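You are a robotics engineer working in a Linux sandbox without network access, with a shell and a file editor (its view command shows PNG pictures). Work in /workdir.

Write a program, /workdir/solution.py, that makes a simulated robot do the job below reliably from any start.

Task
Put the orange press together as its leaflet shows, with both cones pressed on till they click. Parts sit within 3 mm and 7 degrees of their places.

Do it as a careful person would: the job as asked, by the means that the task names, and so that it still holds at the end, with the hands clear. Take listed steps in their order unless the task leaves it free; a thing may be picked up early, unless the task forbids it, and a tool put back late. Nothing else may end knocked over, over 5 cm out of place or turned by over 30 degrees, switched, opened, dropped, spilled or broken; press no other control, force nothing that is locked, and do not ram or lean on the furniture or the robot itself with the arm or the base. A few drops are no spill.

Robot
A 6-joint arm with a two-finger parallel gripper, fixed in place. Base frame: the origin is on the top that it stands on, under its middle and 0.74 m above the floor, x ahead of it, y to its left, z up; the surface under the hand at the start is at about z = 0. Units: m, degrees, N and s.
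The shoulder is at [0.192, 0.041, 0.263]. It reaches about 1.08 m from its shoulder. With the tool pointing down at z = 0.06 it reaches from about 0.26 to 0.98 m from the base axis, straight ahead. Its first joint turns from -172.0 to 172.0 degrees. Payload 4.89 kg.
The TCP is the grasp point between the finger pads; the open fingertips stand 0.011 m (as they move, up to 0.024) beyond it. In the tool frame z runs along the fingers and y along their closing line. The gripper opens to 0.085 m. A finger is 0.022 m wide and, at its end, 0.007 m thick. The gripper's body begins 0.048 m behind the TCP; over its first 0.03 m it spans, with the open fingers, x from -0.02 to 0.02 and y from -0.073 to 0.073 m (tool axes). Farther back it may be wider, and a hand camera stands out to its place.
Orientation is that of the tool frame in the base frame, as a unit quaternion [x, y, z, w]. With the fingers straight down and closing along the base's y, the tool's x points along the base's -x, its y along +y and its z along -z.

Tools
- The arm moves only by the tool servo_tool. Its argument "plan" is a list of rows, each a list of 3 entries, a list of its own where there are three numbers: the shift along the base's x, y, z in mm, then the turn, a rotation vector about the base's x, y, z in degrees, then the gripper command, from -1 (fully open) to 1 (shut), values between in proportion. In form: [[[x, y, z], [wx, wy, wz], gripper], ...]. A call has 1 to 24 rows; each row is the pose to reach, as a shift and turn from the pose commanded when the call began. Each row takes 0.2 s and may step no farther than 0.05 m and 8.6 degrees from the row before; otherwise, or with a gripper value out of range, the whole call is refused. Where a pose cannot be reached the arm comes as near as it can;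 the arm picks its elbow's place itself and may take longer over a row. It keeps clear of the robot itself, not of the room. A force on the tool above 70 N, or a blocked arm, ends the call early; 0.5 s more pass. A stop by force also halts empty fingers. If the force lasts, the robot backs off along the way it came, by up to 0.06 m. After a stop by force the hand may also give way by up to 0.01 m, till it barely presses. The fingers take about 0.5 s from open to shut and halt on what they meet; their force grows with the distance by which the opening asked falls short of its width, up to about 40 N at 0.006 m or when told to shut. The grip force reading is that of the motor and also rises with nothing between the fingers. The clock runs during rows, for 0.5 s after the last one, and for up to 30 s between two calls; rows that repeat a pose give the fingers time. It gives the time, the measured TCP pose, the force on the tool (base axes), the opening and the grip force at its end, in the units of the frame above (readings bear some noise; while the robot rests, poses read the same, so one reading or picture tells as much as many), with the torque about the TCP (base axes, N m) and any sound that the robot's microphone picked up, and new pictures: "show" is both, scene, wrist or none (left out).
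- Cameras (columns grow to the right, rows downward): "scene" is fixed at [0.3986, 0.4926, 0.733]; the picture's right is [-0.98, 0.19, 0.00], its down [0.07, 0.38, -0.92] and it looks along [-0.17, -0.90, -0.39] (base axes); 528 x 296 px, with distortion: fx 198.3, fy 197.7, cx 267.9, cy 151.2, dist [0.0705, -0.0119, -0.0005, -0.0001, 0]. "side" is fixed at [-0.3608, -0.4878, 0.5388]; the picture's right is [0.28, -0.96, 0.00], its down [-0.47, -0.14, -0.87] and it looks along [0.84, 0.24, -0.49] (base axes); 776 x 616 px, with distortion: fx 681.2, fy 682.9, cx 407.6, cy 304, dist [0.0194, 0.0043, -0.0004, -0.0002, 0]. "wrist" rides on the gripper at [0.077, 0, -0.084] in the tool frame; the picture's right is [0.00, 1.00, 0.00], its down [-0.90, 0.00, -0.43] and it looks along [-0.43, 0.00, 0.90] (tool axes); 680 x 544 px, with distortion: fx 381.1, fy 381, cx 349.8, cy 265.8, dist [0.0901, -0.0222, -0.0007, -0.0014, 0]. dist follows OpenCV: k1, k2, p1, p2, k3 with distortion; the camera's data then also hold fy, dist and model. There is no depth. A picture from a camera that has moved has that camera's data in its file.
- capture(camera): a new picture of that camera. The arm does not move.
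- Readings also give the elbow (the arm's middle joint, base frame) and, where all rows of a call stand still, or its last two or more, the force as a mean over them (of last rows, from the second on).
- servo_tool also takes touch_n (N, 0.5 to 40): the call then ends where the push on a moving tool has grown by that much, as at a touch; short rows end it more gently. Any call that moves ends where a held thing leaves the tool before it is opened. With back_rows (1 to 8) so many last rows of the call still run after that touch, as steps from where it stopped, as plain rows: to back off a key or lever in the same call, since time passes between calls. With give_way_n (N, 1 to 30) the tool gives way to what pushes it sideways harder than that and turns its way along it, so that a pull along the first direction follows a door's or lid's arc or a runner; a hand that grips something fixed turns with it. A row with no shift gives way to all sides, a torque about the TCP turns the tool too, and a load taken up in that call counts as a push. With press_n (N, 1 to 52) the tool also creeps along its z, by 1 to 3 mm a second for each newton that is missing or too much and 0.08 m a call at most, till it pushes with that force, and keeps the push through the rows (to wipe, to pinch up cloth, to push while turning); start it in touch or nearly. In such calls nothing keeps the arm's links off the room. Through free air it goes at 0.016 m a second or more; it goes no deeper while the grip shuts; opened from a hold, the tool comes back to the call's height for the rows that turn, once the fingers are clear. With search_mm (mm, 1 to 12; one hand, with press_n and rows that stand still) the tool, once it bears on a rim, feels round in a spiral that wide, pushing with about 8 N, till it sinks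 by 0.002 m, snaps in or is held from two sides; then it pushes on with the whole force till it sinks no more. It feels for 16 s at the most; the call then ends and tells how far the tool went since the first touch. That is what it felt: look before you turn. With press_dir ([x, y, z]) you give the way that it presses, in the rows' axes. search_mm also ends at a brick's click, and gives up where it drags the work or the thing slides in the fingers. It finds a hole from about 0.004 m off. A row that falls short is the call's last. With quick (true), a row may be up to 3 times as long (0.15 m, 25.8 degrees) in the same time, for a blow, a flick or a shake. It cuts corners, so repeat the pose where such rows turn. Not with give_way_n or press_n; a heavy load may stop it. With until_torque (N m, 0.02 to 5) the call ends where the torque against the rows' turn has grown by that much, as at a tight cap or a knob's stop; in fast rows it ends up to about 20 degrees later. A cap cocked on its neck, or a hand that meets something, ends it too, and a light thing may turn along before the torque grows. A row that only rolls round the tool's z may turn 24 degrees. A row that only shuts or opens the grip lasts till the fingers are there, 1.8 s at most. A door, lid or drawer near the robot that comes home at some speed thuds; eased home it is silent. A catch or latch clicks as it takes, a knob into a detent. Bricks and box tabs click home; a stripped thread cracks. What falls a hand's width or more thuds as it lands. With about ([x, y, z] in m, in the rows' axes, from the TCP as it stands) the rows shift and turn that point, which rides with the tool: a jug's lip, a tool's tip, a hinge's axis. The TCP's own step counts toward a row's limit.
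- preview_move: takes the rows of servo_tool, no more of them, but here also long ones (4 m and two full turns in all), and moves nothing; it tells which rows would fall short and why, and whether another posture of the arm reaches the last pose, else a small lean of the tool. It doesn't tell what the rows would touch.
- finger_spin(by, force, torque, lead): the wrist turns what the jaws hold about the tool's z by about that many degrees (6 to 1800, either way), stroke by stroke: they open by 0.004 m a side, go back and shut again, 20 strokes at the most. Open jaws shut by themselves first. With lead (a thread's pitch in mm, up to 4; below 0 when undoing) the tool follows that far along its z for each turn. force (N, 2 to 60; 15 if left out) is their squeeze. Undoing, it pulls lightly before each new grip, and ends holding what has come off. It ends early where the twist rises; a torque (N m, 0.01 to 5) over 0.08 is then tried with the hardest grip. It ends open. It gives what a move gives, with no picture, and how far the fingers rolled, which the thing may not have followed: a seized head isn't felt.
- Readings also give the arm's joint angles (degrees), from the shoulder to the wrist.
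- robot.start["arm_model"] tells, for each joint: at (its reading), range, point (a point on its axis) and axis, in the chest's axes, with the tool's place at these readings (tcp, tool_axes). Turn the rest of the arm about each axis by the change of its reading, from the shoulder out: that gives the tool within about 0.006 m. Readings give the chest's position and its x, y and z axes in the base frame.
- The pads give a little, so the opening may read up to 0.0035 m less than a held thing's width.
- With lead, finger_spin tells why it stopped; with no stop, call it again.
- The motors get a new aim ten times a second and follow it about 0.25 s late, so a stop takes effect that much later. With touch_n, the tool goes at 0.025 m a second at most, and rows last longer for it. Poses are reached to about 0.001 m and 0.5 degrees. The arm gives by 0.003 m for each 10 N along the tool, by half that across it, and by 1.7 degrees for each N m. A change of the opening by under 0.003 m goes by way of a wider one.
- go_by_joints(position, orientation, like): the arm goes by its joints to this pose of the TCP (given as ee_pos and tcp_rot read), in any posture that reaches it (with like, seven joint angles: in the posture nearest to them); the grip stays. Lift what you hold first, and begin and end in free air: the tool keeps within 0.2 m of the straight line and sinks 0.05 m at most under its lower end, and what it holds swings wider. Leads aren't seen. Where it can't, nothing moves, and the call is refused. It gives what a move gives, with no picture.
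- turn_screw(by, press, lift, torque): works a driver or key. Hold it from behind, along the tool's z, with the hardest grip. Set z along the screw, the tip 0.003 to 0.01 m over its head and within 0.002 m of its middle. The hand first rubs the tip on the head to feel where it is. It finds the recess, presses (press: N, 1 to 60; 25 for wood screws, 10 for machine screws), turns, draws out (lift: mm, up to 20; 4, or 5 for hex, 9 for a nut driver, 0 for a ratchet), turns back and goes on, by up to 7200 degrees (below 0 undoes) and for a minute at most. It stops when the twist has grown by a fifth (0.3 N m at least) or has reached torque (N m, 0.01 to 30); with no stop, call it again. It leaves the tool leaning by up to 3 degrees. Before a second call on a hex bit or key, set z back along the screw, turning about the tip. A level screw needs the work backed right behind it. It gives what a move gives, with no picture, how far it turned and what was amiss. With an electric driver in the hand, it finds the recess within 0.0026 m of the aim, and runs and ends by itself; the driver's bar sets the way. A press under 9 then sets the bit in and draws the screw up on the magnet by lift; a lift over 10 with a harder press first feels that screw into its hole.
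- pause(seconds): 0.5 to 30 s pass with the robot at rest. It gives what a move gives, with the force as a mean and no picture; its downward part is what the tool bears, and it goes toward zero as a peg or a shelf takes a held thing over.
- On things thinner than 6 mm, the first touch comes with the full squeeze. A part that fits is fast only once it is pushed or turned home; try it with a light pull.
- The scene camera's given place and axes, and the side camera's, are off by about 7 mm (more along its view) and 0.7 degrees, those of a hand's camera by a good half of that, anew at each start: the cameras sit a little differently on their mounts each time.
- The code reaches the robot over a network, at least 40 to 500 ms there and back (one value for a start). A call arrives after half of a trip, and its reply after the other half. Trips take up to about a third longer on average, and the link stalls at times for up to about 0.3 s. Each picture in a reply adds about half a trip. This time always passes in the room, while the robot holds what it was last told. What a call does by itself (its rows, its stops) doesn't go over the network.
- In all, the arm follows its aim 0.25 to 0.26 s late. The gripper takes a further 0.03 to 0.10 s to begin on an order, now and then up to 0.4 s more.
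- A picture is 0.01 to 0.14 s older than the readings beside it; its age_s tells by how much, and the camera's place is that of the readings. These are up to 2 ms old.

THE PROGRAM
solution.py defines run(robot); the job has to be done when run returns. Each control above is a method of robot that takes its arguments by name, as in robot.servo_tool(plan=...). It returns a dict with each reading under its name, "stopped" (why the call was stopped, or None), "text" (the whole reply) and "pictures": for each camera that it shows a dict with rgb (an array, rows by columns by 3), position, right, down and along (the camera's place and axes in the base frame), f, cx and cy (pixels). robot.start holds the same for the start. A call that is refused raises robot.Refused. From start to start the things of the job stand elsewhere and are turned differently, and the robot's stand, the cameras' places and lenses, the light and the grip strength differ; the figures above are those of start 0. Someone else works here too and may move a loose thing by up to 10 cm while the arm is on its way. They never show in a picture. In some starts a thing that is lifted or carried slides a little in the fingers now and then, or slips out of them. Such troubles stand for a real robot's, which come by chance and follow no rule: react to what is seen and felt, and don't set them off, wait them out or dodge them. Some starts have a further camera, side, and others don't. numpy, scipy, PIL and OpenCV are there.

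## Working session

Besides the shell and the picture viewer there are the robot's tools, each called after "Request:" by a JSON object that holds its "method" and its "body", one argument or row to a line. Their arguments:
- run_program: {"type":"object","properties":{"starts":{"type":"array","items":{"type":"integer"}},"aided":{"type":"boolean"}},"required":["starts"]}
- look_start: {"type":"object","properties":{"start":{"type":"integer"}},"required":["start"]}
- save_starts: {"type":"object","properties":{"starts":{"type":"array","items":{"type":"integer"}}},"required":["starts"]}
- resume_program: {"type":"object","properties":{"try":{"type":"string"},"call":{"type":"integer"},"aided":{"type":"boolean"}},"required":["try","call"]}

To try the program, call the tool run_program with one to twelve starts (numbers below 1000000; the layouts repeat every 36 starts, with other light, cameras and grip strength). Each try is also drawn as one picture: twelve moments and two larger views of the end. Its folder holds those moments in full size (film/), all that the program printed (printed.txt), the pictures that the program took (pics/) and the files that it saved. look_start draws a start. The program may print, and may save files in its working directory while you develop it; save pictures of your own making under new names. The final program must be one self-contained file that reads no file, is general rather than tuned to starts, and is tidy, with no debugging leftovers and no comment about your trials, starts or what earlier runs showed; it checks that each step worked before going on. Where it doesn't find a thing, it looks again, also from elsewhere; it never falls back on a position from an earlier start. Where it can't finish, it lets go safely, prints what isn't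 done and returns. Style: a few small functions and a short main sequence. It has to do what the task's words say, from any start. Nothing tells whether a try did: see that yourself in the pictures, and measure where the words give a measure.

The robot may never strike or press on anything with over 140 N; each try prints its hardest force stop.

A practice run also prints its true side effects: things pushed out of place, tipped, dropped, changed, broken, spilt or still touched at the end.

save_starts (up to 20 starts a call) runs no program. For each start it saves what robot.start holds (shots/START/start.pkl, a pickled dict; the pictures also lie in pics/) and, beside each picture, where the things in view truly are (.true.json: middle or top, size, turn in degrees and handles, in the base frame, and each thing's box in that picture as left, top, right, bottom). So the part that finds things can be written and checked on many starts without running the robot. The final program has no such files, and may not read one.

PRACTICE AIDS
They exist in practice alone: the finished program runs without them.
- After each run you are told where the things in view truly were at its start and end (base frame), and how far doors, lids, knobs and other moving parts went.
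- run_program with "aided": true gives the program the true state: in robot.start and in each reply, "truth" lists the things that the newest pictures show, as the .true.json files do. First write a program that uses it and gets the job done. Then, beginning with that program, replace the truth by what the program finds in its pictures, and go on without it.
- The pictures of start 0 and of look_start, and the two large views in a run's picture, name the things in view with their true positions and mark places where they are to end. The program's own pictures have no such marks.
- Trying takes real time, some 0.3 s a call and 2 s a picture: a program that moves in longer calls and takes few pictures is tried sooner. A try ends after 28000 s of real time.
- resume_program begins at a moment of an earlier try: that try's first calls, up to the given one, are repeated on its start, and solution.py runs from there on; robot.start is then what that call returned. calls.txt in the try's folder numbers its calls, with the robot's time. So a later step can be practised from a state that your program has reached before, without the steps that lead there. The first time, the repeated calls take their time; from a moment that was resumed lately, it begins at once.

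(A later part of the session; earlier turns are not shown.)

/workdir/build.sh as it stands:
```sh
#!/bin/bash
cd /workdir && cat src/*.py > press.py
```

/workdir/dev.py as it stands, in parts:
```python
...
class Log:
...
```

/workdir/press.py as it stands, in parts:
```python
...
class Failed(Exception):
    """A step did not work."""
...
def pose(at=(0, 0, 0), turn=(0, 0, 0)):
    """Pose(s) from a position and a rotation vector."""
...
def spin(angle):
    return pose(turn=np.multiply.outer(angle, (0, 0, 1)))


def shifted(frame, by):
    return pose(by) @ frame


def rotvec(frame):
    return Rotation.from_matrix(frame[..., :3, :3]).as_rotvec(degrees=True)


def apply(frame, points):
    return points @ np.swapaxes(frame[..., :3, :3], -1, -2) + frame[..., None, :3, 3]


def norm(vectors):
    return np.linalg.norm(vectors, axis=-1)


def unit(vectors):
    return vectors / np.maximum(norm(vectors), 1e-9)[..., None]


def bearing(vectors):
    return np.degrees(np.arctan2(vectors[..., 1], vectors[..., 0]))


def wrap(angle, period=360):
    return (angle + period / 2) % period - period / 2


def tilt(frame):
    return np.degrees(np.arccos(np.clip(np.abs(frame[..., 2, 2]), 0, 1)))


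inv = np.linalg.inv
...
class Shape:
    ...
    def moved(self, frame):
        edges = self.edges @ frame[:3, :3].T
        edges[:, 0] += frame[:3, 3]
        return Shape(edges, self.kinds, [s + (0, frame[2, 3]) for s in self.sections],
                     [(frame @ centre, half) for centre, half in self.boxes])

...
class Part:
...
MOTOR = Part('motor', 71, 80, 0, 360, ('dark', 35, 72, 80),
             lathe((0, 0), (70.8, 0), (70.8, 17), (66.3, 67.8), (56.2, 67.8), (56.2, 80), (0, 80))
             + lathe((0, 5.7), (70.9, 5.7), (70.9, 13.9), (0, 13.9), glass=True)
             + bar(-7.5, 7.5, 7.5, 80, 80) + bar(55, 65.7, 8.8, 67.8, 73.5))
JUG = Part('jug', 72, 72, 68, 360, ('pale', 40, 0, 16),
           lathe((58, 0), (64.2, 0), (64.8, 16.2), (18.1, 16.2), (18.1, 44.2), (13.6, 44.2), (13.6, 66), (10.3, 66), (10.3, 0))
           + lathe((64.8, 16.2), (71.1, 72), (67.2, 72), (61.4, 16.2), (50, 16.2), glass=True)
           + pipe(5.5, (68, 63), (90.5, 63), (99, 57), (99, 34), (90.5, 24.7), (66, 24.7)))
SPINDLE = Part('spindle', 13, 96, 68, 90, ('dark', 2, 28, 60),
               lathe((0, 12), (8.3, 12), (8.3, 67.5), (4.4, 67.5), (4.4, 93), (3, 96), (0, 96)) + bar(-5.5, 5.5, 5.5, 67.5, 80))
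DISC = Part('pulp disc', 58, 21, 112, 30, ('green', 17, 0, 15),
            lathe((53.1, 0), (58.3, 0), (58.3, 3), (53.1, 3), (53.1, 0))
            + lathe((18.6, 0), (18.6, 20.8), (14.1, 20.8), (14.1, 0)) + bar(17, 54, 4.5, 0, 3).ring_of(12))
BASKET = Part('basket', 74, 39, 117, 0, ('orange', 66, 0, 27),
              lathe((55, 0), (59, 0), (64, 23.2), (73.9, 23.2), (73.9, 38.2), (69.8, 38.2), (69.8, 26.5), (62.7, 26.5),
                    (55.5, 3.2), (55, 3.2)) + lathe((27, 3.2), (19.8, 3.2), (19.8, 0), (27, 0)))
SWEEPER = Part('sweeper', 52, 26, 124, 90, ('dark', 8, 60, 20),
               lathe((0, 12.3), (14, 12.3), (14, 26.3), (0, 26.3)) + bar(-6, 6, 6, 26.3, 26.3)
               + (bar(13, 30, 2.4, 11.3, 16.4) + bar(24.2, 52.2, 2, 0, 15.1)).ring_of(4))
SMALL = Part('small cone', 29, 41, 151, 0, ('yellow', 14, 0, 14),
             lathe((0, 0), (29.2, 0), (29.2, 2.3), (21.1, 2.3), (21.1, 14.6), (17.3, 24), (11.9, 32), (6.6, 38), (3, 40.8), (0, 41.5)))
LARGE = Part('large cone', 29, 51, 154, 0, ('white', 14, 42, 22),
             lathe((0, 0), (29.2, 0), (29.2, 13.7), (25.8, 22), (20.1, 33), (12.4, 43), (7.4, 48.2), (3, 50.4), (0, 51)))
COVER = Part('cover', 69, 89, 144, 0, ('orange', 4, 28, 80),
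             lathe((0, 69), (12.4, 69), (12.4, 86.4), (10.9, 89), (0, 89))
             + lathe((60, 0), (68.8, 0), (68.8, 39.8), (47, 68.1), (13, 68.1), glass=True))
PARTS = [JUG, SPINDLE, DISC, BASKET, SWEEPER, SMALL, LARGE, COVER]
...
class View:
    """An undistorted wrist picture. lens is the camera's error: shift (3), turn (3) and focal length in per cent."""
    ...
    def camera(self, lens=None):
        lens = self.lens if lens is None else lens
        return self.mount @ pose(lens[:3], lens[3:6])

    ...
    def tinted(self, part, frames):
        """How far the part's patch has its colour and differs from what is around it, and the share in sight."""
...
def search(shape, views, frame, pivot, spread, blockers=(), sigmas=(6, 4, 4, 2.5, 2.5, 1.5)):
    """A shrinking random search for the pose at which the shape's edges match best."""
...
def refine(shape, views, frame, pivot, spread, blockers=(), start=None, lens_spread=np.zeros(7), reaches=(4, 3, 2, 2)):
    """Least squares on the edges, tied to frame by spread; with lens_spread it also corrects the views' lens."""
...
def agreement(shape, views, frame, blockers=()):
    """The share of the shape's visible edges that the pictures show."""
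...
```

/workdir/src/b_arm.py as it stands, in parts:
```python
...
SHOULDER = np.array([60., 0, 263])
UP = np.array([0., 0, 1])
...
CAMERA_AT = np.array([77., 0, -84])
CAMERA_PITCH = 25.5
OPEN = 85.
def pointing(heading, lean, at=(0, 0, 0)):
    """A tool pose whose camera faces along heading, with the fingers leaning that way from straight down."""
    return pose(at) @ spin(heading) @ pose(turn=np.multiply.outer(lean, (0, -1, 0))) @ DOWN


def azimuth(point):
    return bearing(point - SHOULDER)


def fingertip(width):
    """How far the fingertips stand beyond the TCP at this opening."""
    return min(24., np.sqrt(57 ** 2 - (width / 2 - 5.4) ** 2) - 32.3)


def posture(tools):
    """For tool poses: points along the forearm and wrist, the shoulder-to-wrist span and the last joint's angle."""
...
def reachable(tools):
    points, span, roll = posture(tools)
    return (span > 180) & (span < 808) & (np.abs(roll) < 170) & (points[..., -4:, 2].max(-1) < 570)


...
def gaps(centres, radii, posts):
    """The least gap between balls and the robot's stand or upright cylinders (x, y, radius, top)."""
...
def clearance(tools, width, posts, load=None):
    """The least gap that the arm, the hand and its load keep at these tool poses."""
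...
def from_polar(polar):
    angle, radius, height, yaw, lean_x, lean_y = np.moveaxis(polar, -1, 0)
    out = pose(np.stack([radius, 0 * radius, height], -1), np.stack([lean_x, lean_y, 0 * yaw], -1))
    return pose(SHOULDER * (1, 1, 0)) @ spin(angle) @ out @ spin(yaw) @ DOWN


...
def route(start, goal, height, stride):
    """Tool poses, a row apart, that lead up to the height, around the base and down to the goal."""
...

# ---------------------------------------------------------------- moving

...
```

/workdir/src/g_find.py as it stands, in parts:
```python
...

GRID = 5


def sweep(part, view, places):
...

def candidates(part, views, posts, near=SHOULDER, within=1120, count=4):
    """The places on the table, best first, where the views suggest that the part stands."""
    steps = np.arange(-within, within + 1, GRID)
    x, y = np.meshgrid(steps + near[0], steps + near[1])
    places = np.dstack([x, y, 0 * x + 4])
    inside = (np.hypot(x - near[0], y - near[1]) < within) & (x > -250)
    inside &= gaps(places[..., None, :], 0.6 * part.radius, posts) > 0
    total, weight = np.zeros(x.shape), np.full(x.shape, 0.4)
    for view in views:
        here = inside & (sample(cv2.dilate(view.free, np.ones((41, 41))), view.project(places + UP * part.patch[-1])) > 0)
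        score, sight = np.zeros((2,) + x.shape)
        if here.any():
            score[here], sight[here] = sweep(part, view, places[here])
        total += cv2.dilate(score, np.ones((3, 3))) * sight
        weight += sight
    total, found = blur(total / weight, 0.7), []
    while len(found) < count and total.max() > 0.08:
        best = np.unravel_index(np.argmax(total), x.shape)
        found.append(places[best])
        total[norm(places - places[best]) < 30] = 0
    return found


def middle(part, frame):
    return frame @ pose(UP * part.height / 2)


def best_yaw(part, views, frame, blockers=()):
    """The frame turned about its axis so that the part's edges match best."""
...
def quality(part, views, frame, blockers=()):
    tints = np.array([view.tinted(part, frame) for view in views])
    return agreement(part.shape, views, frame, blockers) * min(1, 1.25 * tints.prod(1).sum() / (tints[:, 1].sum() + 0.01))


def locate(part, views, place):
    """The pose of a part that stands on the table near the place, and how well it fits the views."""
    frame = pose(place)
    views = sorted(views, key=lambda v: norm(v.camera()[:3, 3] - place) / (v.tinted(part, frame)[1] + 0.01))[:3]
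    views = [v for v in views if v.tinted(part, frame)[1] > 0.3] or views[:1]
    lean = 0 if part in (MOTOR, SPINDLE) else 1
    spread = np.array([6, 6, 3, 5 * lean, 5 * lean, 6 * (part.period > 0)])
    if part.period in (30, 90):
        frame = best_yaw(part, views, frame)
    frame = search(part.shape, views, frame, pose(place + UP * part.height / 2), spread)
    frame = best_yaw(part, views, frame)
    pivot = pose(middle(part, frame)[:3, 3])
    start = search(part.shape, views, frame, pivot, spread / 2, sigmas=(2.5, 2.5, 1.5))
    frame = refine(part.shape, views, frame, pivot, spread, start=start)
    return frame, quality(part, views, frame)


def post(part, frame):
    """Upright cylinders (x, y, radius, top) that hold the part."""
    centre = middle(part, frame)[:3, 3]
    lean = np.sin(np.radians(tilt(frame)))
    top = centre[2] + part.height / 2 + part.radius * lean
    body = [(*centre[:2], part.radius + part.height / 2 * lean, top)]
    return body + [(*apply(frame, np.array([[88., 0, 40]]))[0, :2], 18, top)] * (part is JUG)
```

View /workdir/a.png

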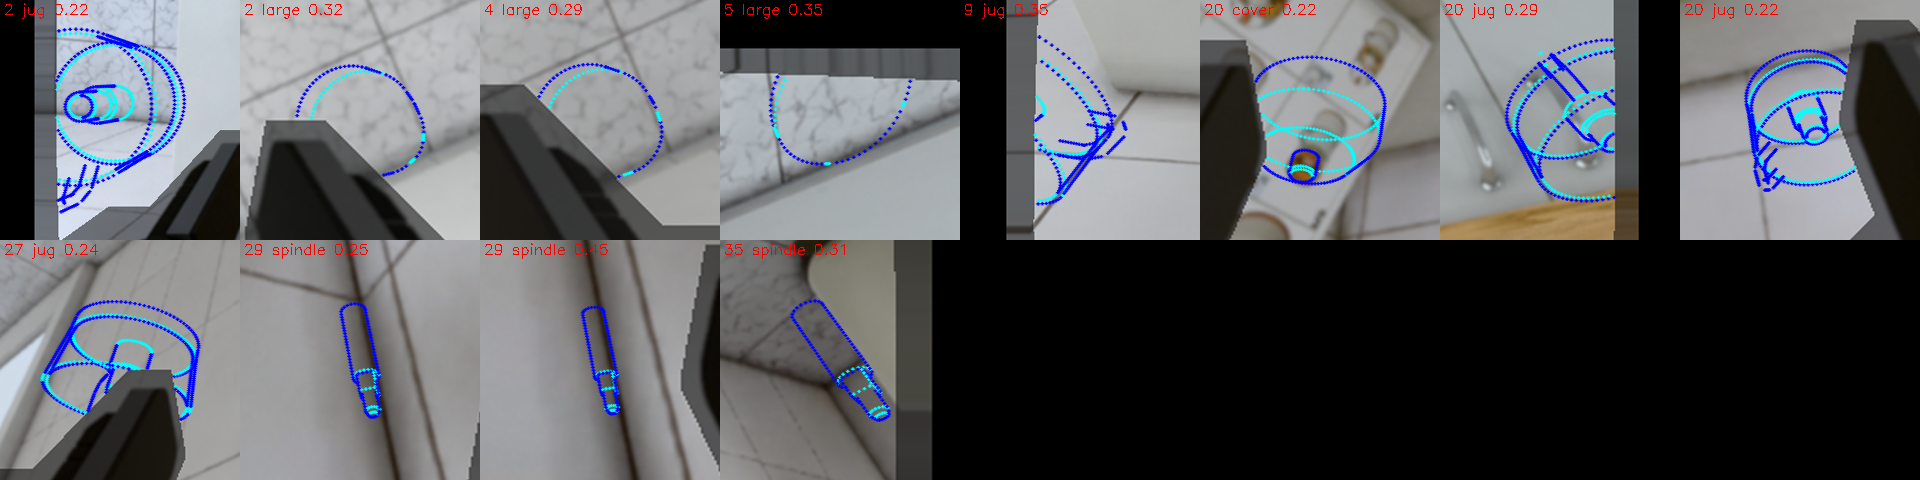

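```bash
cd /workdir && python3 - <<'E'
s=open('/workdir/src/b_arm.py').read()
s=s.replace("points[..., -4:, 2].max(-1) < 570","points[..., -4:, 2].max(-1) < 595")
a=s.index('# ---------------------------------------------------------------- moving')
s=s[:a]+'''def safest_route(start, goal, width, posts, load=None):
    """The lowest route that keeps well clear of everything."""
    def cost(height):
        path = route(start, goal, height, 10)
        tight = np.clip(30 - clearance(path, width, posts, load), 0, None)
        return (tight ** 2).sum() + 300 * (~reachable(path)).sum() + 0.2 * len(path)

    return route(start, goal, min(range(0, 346, 15), key=cost), 40 if load is None else 25)


def viewpoints(target, heading, posts, incline=35, distance=200):
    """Free tool poses from which the camera sees the target, those most like the wished-for one first."""
    wish = np.array([azimuth(target) + heading, incline, distance])
    change = np.array(list(product(range(-90, 91, 15), range(-30, 31, 10), (0, 40, 80, 130))), float)
    head, incl, dist = (wish + change).T
    tools = pointing(head, incl + 8 - CAMERA_PITCH)
    eyes = target - dist[:, None] * pointing(head, incl)[:, :3, 2]
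    tools[:, :3, 3] = eyes - tools[:, :3, :3] @ CAMERA_AT
    others = [p for p in posts if norm(target[:2] - p[:2]) > 25]
    sight = gaps(target + np.linspace(0.15, 1, 12)[:, None] * (eyes - target)[:, None], 0, others)
    cost = np.abs(change) @ (0.5, 1, 0.25) + 2 * np.clip(25 - sight, 0, 40) + 0.5 * np.clip(240 - posture(tools)[1], 0, None)
    cost += 10 * np.clip(30 - clearance(tools, OPEN, posts), 0, None)
    order = np.argsort(cost)
    return tools[order[reachable(tools[order])]]


# ---------------------------------------------------------------- moving

class Arm:
    def __init__(self, robot):
        self.robot, self.reply = robot, robot.start
        self.opening, self.heard = OPEN, ''

    @property
    def tool(self):
        turn = Rotation.from_quat(self.reply['tcp_rot']).as_rotvec(degrees=True)
        return pose(1000 * np.array(self.reply['ee_pos']), turn)

    @property
    def width(self):
        return 1000 * self.reply['width']

    def rows(self, path):
        now, grip = self.tool, float(np.clip(1 - 2 * self.opening / OPEN, -1, 1))
        return [[(p[:3, 3] - now[:3, 3]).round(3).tolist(), rotvec(p @ inv(now)).round(3).tolist(), grip] for p in path]

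    def can_follow(self, path):
        some = np.unique(np.linspace(0, len(path) - 1, 24).round().astype(int))
        return 'would fall short' not in self.robot.preview_move(plan=self.rows(np.array(path)[some]))

    def follow(self, path, **options):
        """Runs through the poses; returns why it stopped early, if it did."""
        for first in range(0, len(path), 20):
            piece = path[first:first + 20]
            self.reply = self.robot.servo_tool(plan=self.rows(piece), **options)
            self.heard += str(self.reply.get('heard') or '')
            miss = inv(self.tool) @ piece[-1]
            if self.reply['stopped']:
                return self.reply['stopped']
            if 'press_n' not in options and (norm(miss[:3, 3]) > 9 or norm(rotvec(miss)) > 3):
                return 'out of reach'
        return None

    def move(self, path):
        stopped = self.follow(path)
        if stopped:
            raise Failed(f'the arm stopped on its way: {stopped}')

    def straight(self, goal, stride=20.):
        """Poses that lead the TCP straight to the goal."""
        now = self.tool
        shift, turn = goal[:3, 3] - now[:3, 3], rotvec(goal @ inv(now))
        count = int(max(norm(shift) / stride, norm(turn) / 5)) + 1
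        share = np.arange(1, count + 1)[:, None] / count
        return pose(now[:3, 3] + share * shift, share * turn) @ pose(turn=rotvec(now))

    def feel(self, goal, stride, force):
        """Goes straight to the goal unless something is touched first; returns whether it was."""
        return self.follow(self.straight(goal, stride), touch_n=force) is not None

    def settle(self, goal):
        """Goes to a pose nearby and corrects what is left over."""
        for _ in range(4):
            self.move(self.straight(goal))
            if norm((self.tool - goal)[:2, 3]) < 0.35:
                break

    def grip(self, opening):
        self.opening = opening
        self.follow([self.tool])

    def picture(self):
        self.follow([self.tool] * 2, show='wrist')
        return self.reply['pictures']['wrist']
'''
open('/workdir/src/b_arm.py','w').write(s)

s=open('/workdir/src/g_find.py').read()
a=s.index('def locate'); b=s.index('def post(')
s=s[:a]+'''def locate(part, views, frame, spread, blockers=()):
    """The part's pose, starting from a frame that is off by about spread, and how well it fits the views."""
    place = middle(part, frame)[:3, 3]
    views = sorted(views, key=lambda v: norm(v.camera()[:3, 3] - place) / (v.tinted(part, frame)[1] + 0.01))[:3]
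    views = [v for v in views if v.tinted(part, frame)[1] > 0.3] or views[:1]
    spread = np.array(spread) * (1, 1, 1, 1, 1, part.period > 0)
    if part.period in (30, 90):
        frame = best_yaw(part, views, frame, blockers)
    rough = best_yaw(part, views, search(part.shape, views, frame, pose(place), spread, blockers), blockers)
    pivot = pose(middle(part, rough)[:3, 3])
    start = search(part.shape, views, rough, pivot, spread / 2, blockers, sigmas=(2.5, 2.5, 1.5))
    frame = refine(part.shape, views, rough, pivot, spread, blockers, start)
    return frame, quality(part, views, frame, blockers)


def play(part):
    """How far off a first guess at a part on the table may be, in mm and degrees."""
    return (6, 6, 3, 0, 0, 6) if part.name in ('motor', 'spindle') else (6, 6, 3, 5, 5, 6)


def spot(part, views, posts, near=SHOULDER, within=1100):
    """The part's pose on the table near a place, or None."""
    fits = []
    for place in candidates(part, views, posts, near, within):
        fits.append(locate(part, views, pose(place), play(part)))
        print('   spot', part.name, place.round(), fits[-1][0][:3, 3].round(1), round(tilt(fits[-1][0]), 1), round(fits[-1][1], 2))  # DEV
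        if fits[-1][1] > SURE:
            break
    frame, fit = max(fits, key=lambda f: f[1], default=(None, 0))
    return frame if fit > LIKELY else None


'''+s[b:]
s=s.replace("GRID = 5\n","GRID = 5\nLIKELY, SURE = 0.27, 0.36       # qualities of fit\n").replace("near=SHOULDER, within=1120, count=4","near, within, count=3")
s=s.replace("    return agreement(part.shape, views, frame, blockers) * min(1, 1.25 * tints.prod(1).sum() / (tints[:, 1].sum() + 0.01))","    colour = 1.25 * tints.prod(1).sum() / max(tints[:, 1].sum(), 0.9)\n    return agreement(part.shape, views, frame, blockers) * min(1, colour)")
open('/workdir/src/g_find.py','w').write(s)
E
cat > src/h_grasp.py <<'E'


# ---------------------------------------------------------------- grasps

@dataclass
class Grip:
    height: float       # of the fingertips on the part
    width: float
    opening: float
    offset: float = 0   # from the part's axis, along the closing line
    step: float = 15    # between the yaws at which it can be taken


GRIPS = {JUG: Grip(47, 26.5, 50), SPINDLE: Grip(69.5, 11, 40, step=90), DISC: Grip(5.5, 36, 62),
         BASKET: Grip(29, 3.2, 22, offset=71.8), SWEEPER: Grip(17.5, 28, 50), SMALL: Grip(4, 41.5, 62),
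         LARGE: Grip(2.5, 57.7, 80), COVER: Grip(72, 25, 50)}


def seat(part, motor):
    return motor @ pose(UP * part.seat)


def placings(part, motor, held):
    """Tool poses that seat the part, held at this pose in the tool frame, and how awkward each is."""
    tools = seat(part, motor) @ spin(np.arange(0, 360, part.period or 15)) @ inv(held)[..., None, :, :]
    return tools, awkwardness(tools)


def awkwardness(tools):
    """A cost that is low where the camera is on the robot's side of the hand and the arm is well within its reach."""
    span = posture(tools)[1]
    yaw = wrap(bearing(tools[..., :3, 1]) - 90 - azimuth(tools[..., :3, 3]))
    return (yaw / 30) ** 2 + 0.3 * np.clip(235 - span, 0, None) + 0.2 * np.clip(span - 790, 0, None) + 1000 * ~reachable(tools)


def grasps(part, frame, motor, posts):
    """Tool poses that take the part, the best first."""
    grip = GRIPS[part]
    leans = (0, 10, 20, 25, 30, 35, 40, -10, -20, -30)
    yaw, lean, side = np.array(list(product(np.arange(0, 360, grip.step), leans, {-grip.offset, grip.offset}))).T
    tips = np.c_[np.clip(lean / 5, -6, 6), side, grip.height + 11 * np.abs(np.sin(np.radians(lean)))]
    local = spin(yaw) @ pointing(0, lean, tips) @ pose(-UP * fingertip(grip.width))
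    tools = frame @ local
    room = np.minimum(clearance(tools, grip.opening, posts), clearance(hover(part, tools), grip.opening, posts))
    corners = np.array([(x, y * (grip.width / 2 + 7), fingertip(grip.width)) for x in (-11, 11) for y in (-1, 1)])
    cost = awkwardness(tools) + placings(part, motor, inv(local))[1].min(-1) + 0.6 * np.abs(lean)
    cost += 2 * np.clip(18 - room, 0, None) + 1000 * (room < 2) + 1000 * ~reachable(hover(part, tools))
    cost += 5 * np.clip(2 - apply(tools, corners)[..., 2].min(-1), 0, None)
    order = np.argsort(cost)
    print('   grasp', yaw[order[0]], lean[order[0]], 'room', room[order[0]].round(1), 'cost', cost[order[0]].round(1))  # DEV
    return tools[order[cost[order] < 1000]]


def hover(part, tools):
    """The tool drawn back until its fingertips are clear of the part."""
    return tools @ pose(-UP * (part.height - GRIPS[part].height + 20))


def load_balls(part, held):
    """Balls that stand for the held part, in the tool frame."""
    ring = spin(np.arange(0, 360, 30))[:, :3, 0] * (part.radius - 8)
    points = [ring + 8 * UP, ring + UP * min(part.height - 8, 64), [(0, 0, 8), (97 * (part is JUG), 0, 27)]]
    return np.c_[apply(held, np.vstack(points)), np.full(26, 8)]


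def in_hand(part, view, held):
    """The part's pose in the tool frame, starting from where it is believed to be, and how well that fits."""
    frame, pivot = view.tool @ held, view.tool @ pose(UP * 18)
    round_ = np.array([1, 1, 1, 1, 1, part.period > 0])
    firm = np.array([1, 0.5, 1, 1.5, 2, 2]) * (round_ | (part is BASKET))
    loose = np.array([5, 1, 5, 8 if part is BASKET else 2, 8, 4]) * (round_ | (part is BASKET))
    fits = [refine(part.shape, [view], frame, pivot, firm),
            refine(part.shape, [view], frame, pivot, loose, start=search(part.shape, [view], frame, pivot, loose))]
    scores = [agreement(part.shape, [view], fit) for fit in fits]
    for f, q in zip(fits, scores): d = inv(pivot) @ f @ inv(frame) @ pivot; print('   in hand', d[:3, 3].round(1), rotvec(d).round(1), round(q, 2))  # DEV
    best = int(scores[1] > scores[0] + 0.03)
    return inv(view.tool) @ fits[best], scores[best]
E
cat > src/i_job.py <<'E'


# ---------------------------------------------------------------- the job

class Job:
    def __init__(self, robot):
        self.arm, self.lens = Arm(robot), np.zeros(7)
        self.at = {}            # where the motor and the loose parts are
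        self.done = []          # the parts that are in place
        self.holder = []        # the spindle's holder, as a post
        self.held = None        # (part, its pose in the tool frame, the pose it was taken from)

    # -- looking

    def posts(self, but=None):
        placed = {part: seat(part, self.at[MOTOR]) for part in self.done}
        return self.holder + [p for part, frame in {**self.at, **placed}.items() if part is not but for p in post(part, frame)]

    def press(self):
        """The motor with what is on it so far, as one part."""
        top = [part for part in [MOTOR] + self.done if part in (MOTOR, JUG, DISC, BASKET)][-1]
        shape = reduce(add, [part.shape.moved(pose(UP * part.seat)) for part in [MOTOR] + self.done])
        return Part('motor', 74, top.seat + top.height, 0, 360, top.patch[:3] + (top.patch[3] + top.seat,), shape)

    def way_to(self, goal):
        load = load_balls(*self.held[:2]) if self.held else None
        return safest_route(self.arm.tool, goal, max(self.arm.width, self.arm.opening), self.posts(), load)

    def view(self):
        picture = self.arm.picture()
        return View(picture, self.arm.tool, self.arm.width, self.lens)

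    def look(self, target, heading, incline=35, distance=200):
        self.arm.opening = OPEN
        for goal in viewpoints(target, heading, self.posts(), incline, distance)[:30:3]:
            path = self.way_to(goal)
            if self.arm.can_follow(path):
                self.arm.move(path)
                break
        return self.view()

    def scan(self, turn=0):
        """Views of the whole work area, from two rings of places high over it."""
        angles = np.arange(-85, 66, 30) + turn
        angles = angles if azimuth(self.arm.tool[:3, 3]) < -10 else angles[::-1]
        self.arm.opening, views = OPEN, []
        for radius, height, lean, ring in ((424, 290, -20, angles), (500, 320, 22, angles[::-1])):
            for angle in ring:
                self.arm.follow(self.way_to(from_polar(np.array([angle, radius, height, 0, 0, -lean]))))
                views.append(self.view())
        return views

    def survey(self):
        """Finds the motor, corrects the camera on it, and finds the other parts."""
        views = self.scan()
        self.at[MOTOR] = spot(MOTOR, views, [])
        if self.at[MOTOR] is None:
            self.search_for(MOTOR)
        self.calibrate()
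        for part in (BASKET, DISC, SMALL, COVER, SWEEPER, SPINDLE, JUG, LARGE):
            frame = spot(part, views, self.posts(), self.at[MOTOR][:3, 3], 700)
            if frame is not None:
                self.at[part] = frame

    def calibrate(self):
        for _ in range(3):
            target = apply(self.at[MOTOR], 70 * UP[None])[0]
            views = [self.look(target, *how) for how in ((-80, 25), (-30, 50, 280), (0, 15), (80, 25))]
            frame = spot(MOTOR, views[-1:], [], target, 140)
            if frame is None:
                self.search_for(MOTOR)
                continue
            frame = shifted(frame, -UP * frame[2, 3])
            for reaches in ((14, 14, 10, 8, 6, 4), (6, 4, 3, 2, 2)):
                frame = best_yaw(MOTOR, views, frame)
                frame = refine(MOTOR.shape, views, frame, pose(frame[:3, 3]), (8, 8, 0, 0, 0, 5), reaches=reaches,
                               lens_spread=(4, 4, 10, 0.5, 0.5, 0.5, 0.3))
            self.at[MOTOR] = frame
            print('lens', self.lens.round(2), frame[:3, 3].round(1), bearing(frame[:3, 0]).round(1), [round(agreement(MOTOR.shape, [view], frame), 2) for view in views])  # DEV
            if min(agreement(MOTOR.shape, [view], frame) for view in views) > SURE:
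                return
            self.lens[:] = 0
        raise Failed('the camera could not be checked against the motor')

    def search_for(self, part):
        """Looks for a part that isn't where it was: around that place, then everywhere."""
        last, model = self.at.pop(part, None) if part is not MOTOR else self.at[part], self.press() if part is MOTOR else part
        posts = [] if part is MOTOR else self.posts()
        frame = None
        if last is not None:
            views = [self.look(last[:3, 3] * (1, 1, 0) + 40 * UP, heading, 25, 330) for heading in (-30, 30)]
            frame = spot(model, views, posts, last[:3, 3], 250)
        for turn in (15, -12):
            if frame is None:
                frame = spot(model, self.scan(turn), posts)
        if frame is None:
            raise Failed(f'the {part.name} was not found')
        self.at[part] = frame

    def measure(self, part):
        """Two close views that agree on where a part on the table is."""
        for _ in range(3):
            if part not in self.at:
                self.search_for(part)
            views = [self.look(middle(part, self.at[part])[:3, 3], -40)]
            frame = spot(part, views, self.posts(but=part), self.at[part][:3, 3], 130)
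            if frame is not None:
                self.at[part] = frame
                views.append(self.look(middle(part, frame)[:3, 3], 40))
                frame, _ = locate(part, views, frame, play(part))
                print('  measured', frame[:3, 3].round(1), round(tilt(frame), 1), bearing(frame[:3, 0]).round(1), [round(quality(part, [v], frame), 2) for v in views])  # DEV
                if min(quality(part, [view], frame) for view in views) > LIKELY:
                    self.at[part] = frame
                    return views
            self.search_for(part)
        raise Failed(f'the {part.name} could not be measured')

    # -- handling

    def pick(self, part, views):
        """Takes the measured part and lifts it."""
        arm, grip, frame = self.arm, GRIPS[part], self.at[part]
        arm.opening = grip.opening
        for tool in grasps(part, frame, self.at[MOTOR], self.posts(but=part))[:24:2]:
            path = self.way_to(hover(part, tool))
            if arm.can_follow([*path, tool]):
                break
        else:
            raise Failed(f'the {part.name} is out of reach')
        arm.move(path)
        close = self.view()
        print('  hover', round(agreement(part.shape, [close], frame), 2))  # DEV
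        if agreement(part.shape, [close], frame) < 0.15:
            raise Failed(f'the {part.name} has moved')
        better = refine(part.shape, views + [close], frame, pose(middle(part, frame)[:3, 3]), np.array(play(part)) / 3)
        print('  refit', (better - frame)[:3, 3].round(1), round(tilt(better), 1))  # DEV
        tool, frame = better @ inv(frame) @ tool, better
        arm.settle(hover(part, tool))
        arm.feel(tool, 2.5, 6)
        print('  at grasp', (inv(tool) @ arm.tool)[:3, 3].round(1), arm.reply['stopped'])  # DEV
        if norm((arm.tool - tool)[:3, 3]) < 5:
            arm.grip(0)
        print('  width', arm.width)  # DEV
        if arm.opening or not -2.5 < arm.width - grip.width < 2.5:
            arm.grip(grip.opening)
            arm.move(arm.straight(hover(part, tool)))
            raise Failed(f'the {part.name} was not gripped')
        self.held = part, squeezed(part, inv(arm.tool) @ frame), frame
        del self.at[part]
        if part is SPINDLE and not self.holder:
            self.holder = [(*frame[:2, 3], 13, frame[2, 3] + 24)]
        arm.move(arm.straight(shifted(arm.tool, UP * (45 if part is SPINDLE else 25)), 6))

    def over_seat(self, gap):
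        part, held, _ = self.held
        tools, costs = placings(part, self.at[MOTOR], held)
        costs = costs + norm(rotvec(tools @ inv(self.arm.tool))) * (gap < 25)
        top = max(p.seat + p.height for p in [MOTOR] + self.done)
        tool = tools[np.argmin(costs)]
        return shifted(tool, UP * (top - part.seat + gap)), tool

    def place(self):
        """Carries the held part over the press and lowers it home."""
        arm, part = self.arm, self.held[0]
        arm.move(self.way_to(self.over_seat(28)[0]))
        for attempt in range(3):
            view = self.view()
            held, fit = in_hand(part, view, self.held[1])
            self.held = part, held, self.held[2]
            print('  press seen', round(agreement(self.press().shape, [view], self.at[MOTOR], [(part.shape, view.tool @ held)]), 2))  # DEV
            above, tool = self.over_seat(8)
            arm.settle(above)
            arm.heard = ''
            touched = arm.feel(shifted(tool, -4 * UP), 1.2, 6)
            print('  lowered', (arm.tool - tool)[:3, 3].round(1), touched, arm.heard, arm.width)  # DEV
            if part in (SMALL, LARGE) and 'snap' not in arm.heard and (arm.tool - tool)[2, 3] < 6:
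                arm.feel(shifted(arm.tool, -10 * UP), 0.7, 18)
                print('  pressed', (arm.tool - tool)[:3, 3].round(1), touched, arm.heard, arm.width)  # DEV
            if touched and (arm.tool - tool)[2, 3] < (12 if part is SPINDLE else 5):
                return self.release()
            arm.move(arm.straight(self.over_seat(20)[0], 6))
        raise Failed(f'the {part.name} did not go in')

    def release(self):
        part, held, _ = self.held
        self.at[part], self.held = self.arm.tool @ held, None
        self.arm.grip(GRIPS[part].opening)
        self.arm.move(self.arm.straight(shifted(hover(part, self.arm.tool), 10 * UP), 10))

    def check(self, part):
        """Looks at the press; returns whether the part sits in its place."""
        target = middle(part, seat(part, self.at[MOTOR]))[:3, 3]
        views = [self.look(target, heading) for heading in (-40, 40)]
        press, motor = self.press(), self.at[MOTOR]
        new = refine(press.shape, views, motor, pose(motor[:3, 3]), (1, 1, 0, 0, 0, 1), [(part.shape, seat(part, motor))])
        print('  press', (new - motor)[:3, 3].round(1), rotvec(new @ inv(motor))[2].round(1), round(agreement(press.shape, views, new, [(part.shape, seat(part, motor))]), 2))  # DEV
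        frame, fit = locate(part, views, seat(part, motor), (2, 2, 4, 3, 3, 3), [(press.shape, motor)])
        miss = inv(seat(part, motor)) @ frame
        print('  check', miss[:3, 3].round(1), round(tilt(miss), 1), wrap(bearing(miss[:3, 0]), part.period or 1e-9).round(1), round(fit, 2))  # DEV
        return True


def squeezed(part, held):
    """Where the closing fingers leave a part that stood at this pose in the tool frame."""
    grip = GRIPS[part]
    contact = apply(held, UP[None] * (grip.height + 5))[0]
    pivot = pose(contact)
    if grip.offset:
        return shifted(held, (0, np.sign(contact[1]) * grip.offset - contact[1], 0))
    level = np.degrees(np.cross(held[:3, 2], unit(held[:3, 2] * (1, 0, 1))))
    held = shifted(pivot @ pose(turn=level) @ inv(pivot) @ held, (0, -contact[1], 0))
    return held @ spin(-wrap(np.degrees(np.arctan2(held[1, 1], held[1, 0])), 90) * -1) if part is SPINDLE else held


def run(robot):
    job = Job(robot)
    job.survey()
    for part in PARTS:
        print('==', part.name, job.arm.reply['time'])  # DEV
        robot.tag = part.name  # DEV
        job.pick(part, job.measure(part))
        job.place()
        job.check(part)
        del job.at[part]
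        job.done.append(part)
E
cat > devrun.py <<'E'
import sys; sys.path.insert(0,'/workdir')
import os; os.environ['OMP_NUM_THREADS']=os.environ['OPENBLAS_NUM_THREADS']='1'
import dev, press, numpy as np, traceback, time
def run(robot):
    so=sys.stdout; sys.stdout=open('out.txt','w',buffering=1); np.set_printoptions(suppress=True,linewidth=200); t=time.time()
    try: press.run(dev.Log(robot))
    except Exception: traceback.print_exc(file=sys.stdout); print(traceback.format_exc().splitlines()[-1],file=so)
    print('real',round(time.time()-t),'cpu',round(time.process_time()))
E
./build.sh; cp devrun.py solution.py; python3 -c "import press"
```

```text
(no output)
```

Request:
{"method": "run_program", "body": {
  "starts": [3,14],
  "aided": true
}}

```text
start 3: the program ran to its end; ended at 605 s after 287 calls; force stops 0; side effects: none; picture: runs/014_start3/film.png
truly, at the start (base frame, m): press motor middle [0.535, -0.232, 0.04], turned 175.0 degrees; juice jug middle [0.748, -0.249, 0.044], turned -159.0 degrees; drive spindle middle [0.378, -0.277, 0.056], turned 180.0 degrees; pulp disc middle [0.882, -0.417, 0.019], turned -179.0 degrees; strainer basket middle [0.352, -0.428, 0.027], turned 180.0 degrees; pulp sweeper middle [0.717, -0.425, 0.021], turned -159.0 degrees; dust cover middle [0.198, -0.291, 0.053], turned 180.0 degrees; small cone middle [0.312, -0.293, 0.029], turned 178.0 degrees; large cone middle [0.924, -0.252, 0.034], turned -6.0 degrees
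truly, at the end (base frame, m): press motor middle [0.535, -0.232, 0.04], turned 175.0 degrees; juice jug middle [0.516, -0.23, 0.104], turned 175.0 degrees; drive spindle middle [0.535, -0.232, 0.116], turned 174.0 degrees; pulp disc middle [0.535, -0.232, 0.123], turned 174.0 degrees; strainer basket middle [0.535, -0.232, 0.136], turned -156.0 degrees; pulp sweeper middle [0.534, -0.233, 0.137], turned 175.0 degrees; dust cover middle [0.535, -0.232, 0.188], turned -140.0 degrees; small cone middle [0.535, -0.232, 0.171], turned -172.0 degrees; large cone middle [0.535, -0.232, 0.179], turned -12.0 degrees; parts board middle [0.277, -0.362, 0.016], turned 180.0 degrees; parts board middle [0.79, -0.338, 0.004], turned -179.0 degrees

start 14: the program ran to its end; ended at 581 s after 301 calls; force stops 0; side effects: none; picture: runs/014_start14/film.png
truly, at the start (base frame, m): press motor middle [0.53, -0.334, 0.04], turned 180.0 degrees; juice jug middle [0.73, -0.26, 0.044], turned -174.0 degrees; drive spindle middle [0.373, -0.275, 0.056], turned -179.0 degrees; pulp disc middle [0.964, -0.359, 0.018], turned 32.0 degrees; strainer basket middle [0.329, -0.446, 0.027], turned 157.0 degrees; pulp sweeper middle [0.506, -0.484, 0.013], turned -178.0 degrees; dust cover middle [0.273, -0.253, 0.053], turned 172.0 degrees; small cone middle [0.15, -0.505, 0.029], turned 45.0 degrees; large cone middle [0.879, -0.208, 0.034], turned -175.0 degrees
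truly, at the end (base frame, m): press motor middle [0.53, -0.334, 0.04], turned -180.0 degrees; juice jug middle [0.512, -0.333, 0.104], turned -180.0 degrees; drive spindle middle [0.53, -0.334, 0.116], turned 180.0 degrees; pulp disc middle [0.529, -0.333, 0.123], turned 30.0 degrees; strainer basket middle [0.53, -0.334, 0.136], turned 172.0 degrees; pulp sweeper middle [0.53, -0.335, 0.137], turned -180.0 degrees; dust cover middle [0.53, -0.334, 0.188], turned -173.0 degrees; small cone middle [0.53, -0.334, 0.171], turned 89.0 degrees; large cone middle [0.53, -0.334, 0.179], turned 170.0 degrees; parts board middle [0.273, -0.361, 0.016], turned -179.0 degrees; parts board middle [0.795, -0.324, 0.004], turned -174.0 degrees; orange press leaflet middle [0.813, -0.565, 0.133], turned -174.0 degrees
```

```bash
cd /workdir; tail -n 150 runs/014_start3/out.txt
```

```text
   spot motor [ 530. -225.    4.] [ 532.1 -228.3   -2.9] 0.0 0.4
   spot motor [ 527. -233.    4.] [ 528.7 -237.4   -0.4] 0.0 0.34
   spot motor [ 522. -263.    4.] [ 528.6 -237.4   -0.4] 0.0 0.34
   spot motor [ 557. -238.    4.] [ 536.3 -229.5  -13.6] 0.0 0.59
lens [ -0.2    3.22 -13.27  -0.42  -0.26   0.13  -0.05] [ 535.5 -232.5    0. ] 174.8 [np.float64(0.63), np.float64(0.57), np.float64(0.62), np.float64(0.62)]
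   spot basket [ 356. -427.    4.] [ 352.9 -429.2    7.6] 0.1 0.56
   spot pulp disc [ 881. -417.    4.] [ 881.  -415.1    9.3] 0.5 0.41
   spot small cone [ 316. -292.    4.] [ 312.6 -293.1   10. ] 1.0 0.51
   spot cover [ 196. -292.    4.] [ 198.5 -291.5    9.1] 0.2 0.47
   spot sweeper [ 721. -427.    4.] [ 716.4 -423.9    9.2] 0.5 0.52
   spot spindle [ 381. -277.    4.] [ 378.9 -277.6    9.2] 0.0 0.45
   spot jug [ 771. -242.    4.] [ 764.7 -242.9    9.2] 0.9 0.43
   spot large cone [ 931. -252.    4.] [ 923. -251.    9.] 1.4 0.57
== jug 77.3
   spot jug [ 770. -243.    4.] [ 765.7 -243.4    8.4] 0.1 0.6
  measured [ 765.7 -243.6    8.2] 0.1 -158.9 [np.float64(0.59), np.float64(0.53)]
   grasp 150 0 room 79.9 cost 0.2
  hover 0.54
  refit [0.1 0.1 0. ] 0.1
  at grasp [-0.2 -0.  -0.5] None
  width 27.0
   in hand [-0.2 -0.1 -0.4] [ 0.4 -0.1 -0.1] 0.47
   in hand [-0.2 -0.1 -0.4] [ 0.4 -0.1 -0.1] 0.47
  press seen 0.68
  lowered [-0.4  0.3  0.6] True  27.0
  press [-0.1 -0.2  0. ] -0.2 0.53
  check [ 0.7 -0.3  0.3] 0.2 -0.1 0.53
== spindle 154.3
   spot spindle [ 379. -283.    4.] [ 378.8 -278.6    6.8] 0.0 0.47
  measured [ 378.7 -278.     8.2] 0.0 -0.1 [np.float64(0.48), np.float64(0.47)]
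   grasp 0 0 room 36.4 cost 2.3
  hover 0.44
  refit [-0.1  0.1  0.1] 0.0
  at grasp [-0.3  0.1 -1.1] None
  width 10.7
   in hand [-0.4 -0.1 -0.3] [ 0.2 -0.2 -0. ] 0.43
   in hand [-0.1 -0.2 -0.7] [ 0.  -0.3 -0. ] 0.43
  press seen 0.46
  lowered [ 0.2 -0.1  0.4] True  10.7
  press [-0.4  0.4  0. ] 0.1 0.54
  check [-0.5 -0.2  0.3] 0.7 0.3 0.47
== pulp disc 220.2
   spot pulp disc [ 881. -415.    4.] [ 882.7 -417.1    8.3] 0.1 0.57
  measured [ 882.6 -417.1    8.1] 0.1 31.4 [np.float64(0.56), np.float64(0.57)]
   grasp 300 10 room 41.3 cost 6.1
  hover 0.6
  refit [-0.   0.   0.1] 0.1
  at grasp [-1.   0.3 -0.2] None
  width 35.5
   in hand [-0.1  0.1 -0.6] [-0.2 -0.  -0.1] 0.56
   in hand [-0.1  0.1 -0.6] [-0.2 -0.  -0.1] 0.56
  press seen 0.41
  lowered [-0.   0.2  0.6] True  35.5
  press [-0.5  0.1  0. ] -0.1 0.52
  check [0.  0.2 0.4] 0.1 -0.3 0.46
== basket 284.5
   spot basket [ 353. -429.    4.] [ 352.5 -428.8    8. ] 0.2 0.62
  measured [ 352.5 -428.7    8.1] 0.1 0.0 [np.float64(0.61), np.float64(0.61)]
   grasp 315.0 0.0 room 59.1 cost 0.0
  hover 0.4
  refit [-0.  -0.1 -0. ] 0.1
  at grasp [ 0.7 -1.2 -0.4] None
  width 4.8
   in hand [0.  0.2 0.6] [ 0.  -0.1 -0.1] 0.52
   in hand [0.1 0.2 0.9] [ 0.1 -0.1 -0.2] 0.52
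  press seen 0.35
  lowered [-0.1 -0.3  0. ] True  4.8
  press [-0.1  0.   0. ] -0.2 0.43
  check [0.1 0.  0.2] 0.2 0.0 0.62
== sweeper 347.8
   spot sweeper [ 721. -429.    4.] [ 717.5 -425.5    8. ] 0.1 0.53
  measured [ 717.6 -425.6    8. ] 0.2 21.3 [np.float64(0.53), np.float64(0.53)]
   grasp 315 0 room 50.2 cost 0.7
  hover 0.51
  refit [0.1 0.  0. ] 0.1
  at grasp [ 0.2  0.  -0.2] None
  width 28.1
   in hand [-0.1  0.2 -0.1] [ 0.1 -0.2  0.1] 0.5
   in hand [-0.1  0.2 -0.2] [ 0.1 -0.2  0.1] 0.5
  press seen 0.47
  lowered [-0.1 -0.3 -0.3] True  28.1
  press [-0.1 -0.   0. ] -0.2 0.49
  check [ 0.8 -0.  -0.4] 0.2 0.6 0.45
== small cone 407.9
   spot small cone [ 313. -298.    4.] [ 311.9 -294.3    7.6] 0.5 0.58
  measured [ 312.3 -293.6    8.5] 0.3 -0.0 [np.float64(0.59), np.float64(0.51)]
   grasp 330 -10 room 18.1 cost 6.4
  hover 0.44
  refit [0.2 0.1 0.2] 0.3
  at grasp [-0.7 -0.4 -0.9] None
  width 41.8
   in hand [-0.1 -0.1 -0. ] [ 0.1 -0.2  0. ] 0.55
   in hand [ 1. -0. -1.] [ 0.4 -4.8  0. ] 0.57
  press seen 0.43
  lowered [ 0.2 -0.2  0.2] True snap 41.8
  press [-0.2 -0.   0. ] -0.1 0.48
  check [ 0.6 -0.5  0.2] 0.4 -0.0 0.63
== large cone 471.1
   spot large cone [ 928. -256.    4.] [ 924.4 -252.6    8.2] 0.7 0.7
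  measured [ 924.3 -252.3    8.4] 0.7 -0.0 [np.float64(0.71), np.float64(0.64)]
   grasp 345 0 room 39.2 cost 0.0
  hover 0.63
  refit [ 0.   0.2 -0. ] 0.9
  at grasp [-0.4 -0.6 -0.1] None
  width 58.0
   in hand [-0.2 -0.2 -0.2] [ 0.3  1.  -0. ] 0.54
   in hand [ 0.5 -0.1 -3.4] [ -0.1 -21.3   0. ] 0.4
  press seen 0.42
  lowered [ 0.6 -0.4 -0. ] True snap 58.0
  press [-0.3 -0.1  0. ] -0.2 0.47
  check [ 0.5  0.5 -0. ] 0.1 -0.0 0.56
== cover 539.2
   spot cover [ 198. -291.    4.] [ 197.8 -295.2    2.1] 0.8 0.46
  measured [ 198.5 -291.5    8.4] 0.2 0.0 [np.float64(0.54), np.float64(0.51)]
   grasp 300 -10 room 71.2 cost 6.1
  hover 0.44
  refit [-0.  -0.1  0.1] 0.2
  at grasp [ 0.8 -0.4 -0.3] None
  width 25.7
   in hand [-0.1 -0.  -0.2] [-0.3  0.  -0. ] 0.43
   in hand [-4.2  0.   4.4] [-0.3 -0.4 -0. ] 0.35
  press seen 0.37
  lowered [ 0.5 -0.  -0.1] True  25.7
  press [-0.3 -0.2  0. ] -0.2 0.38
  check [ 0.   0.2 -0.2] 0.1 0.0 0.58
real 428 cpu 87
```

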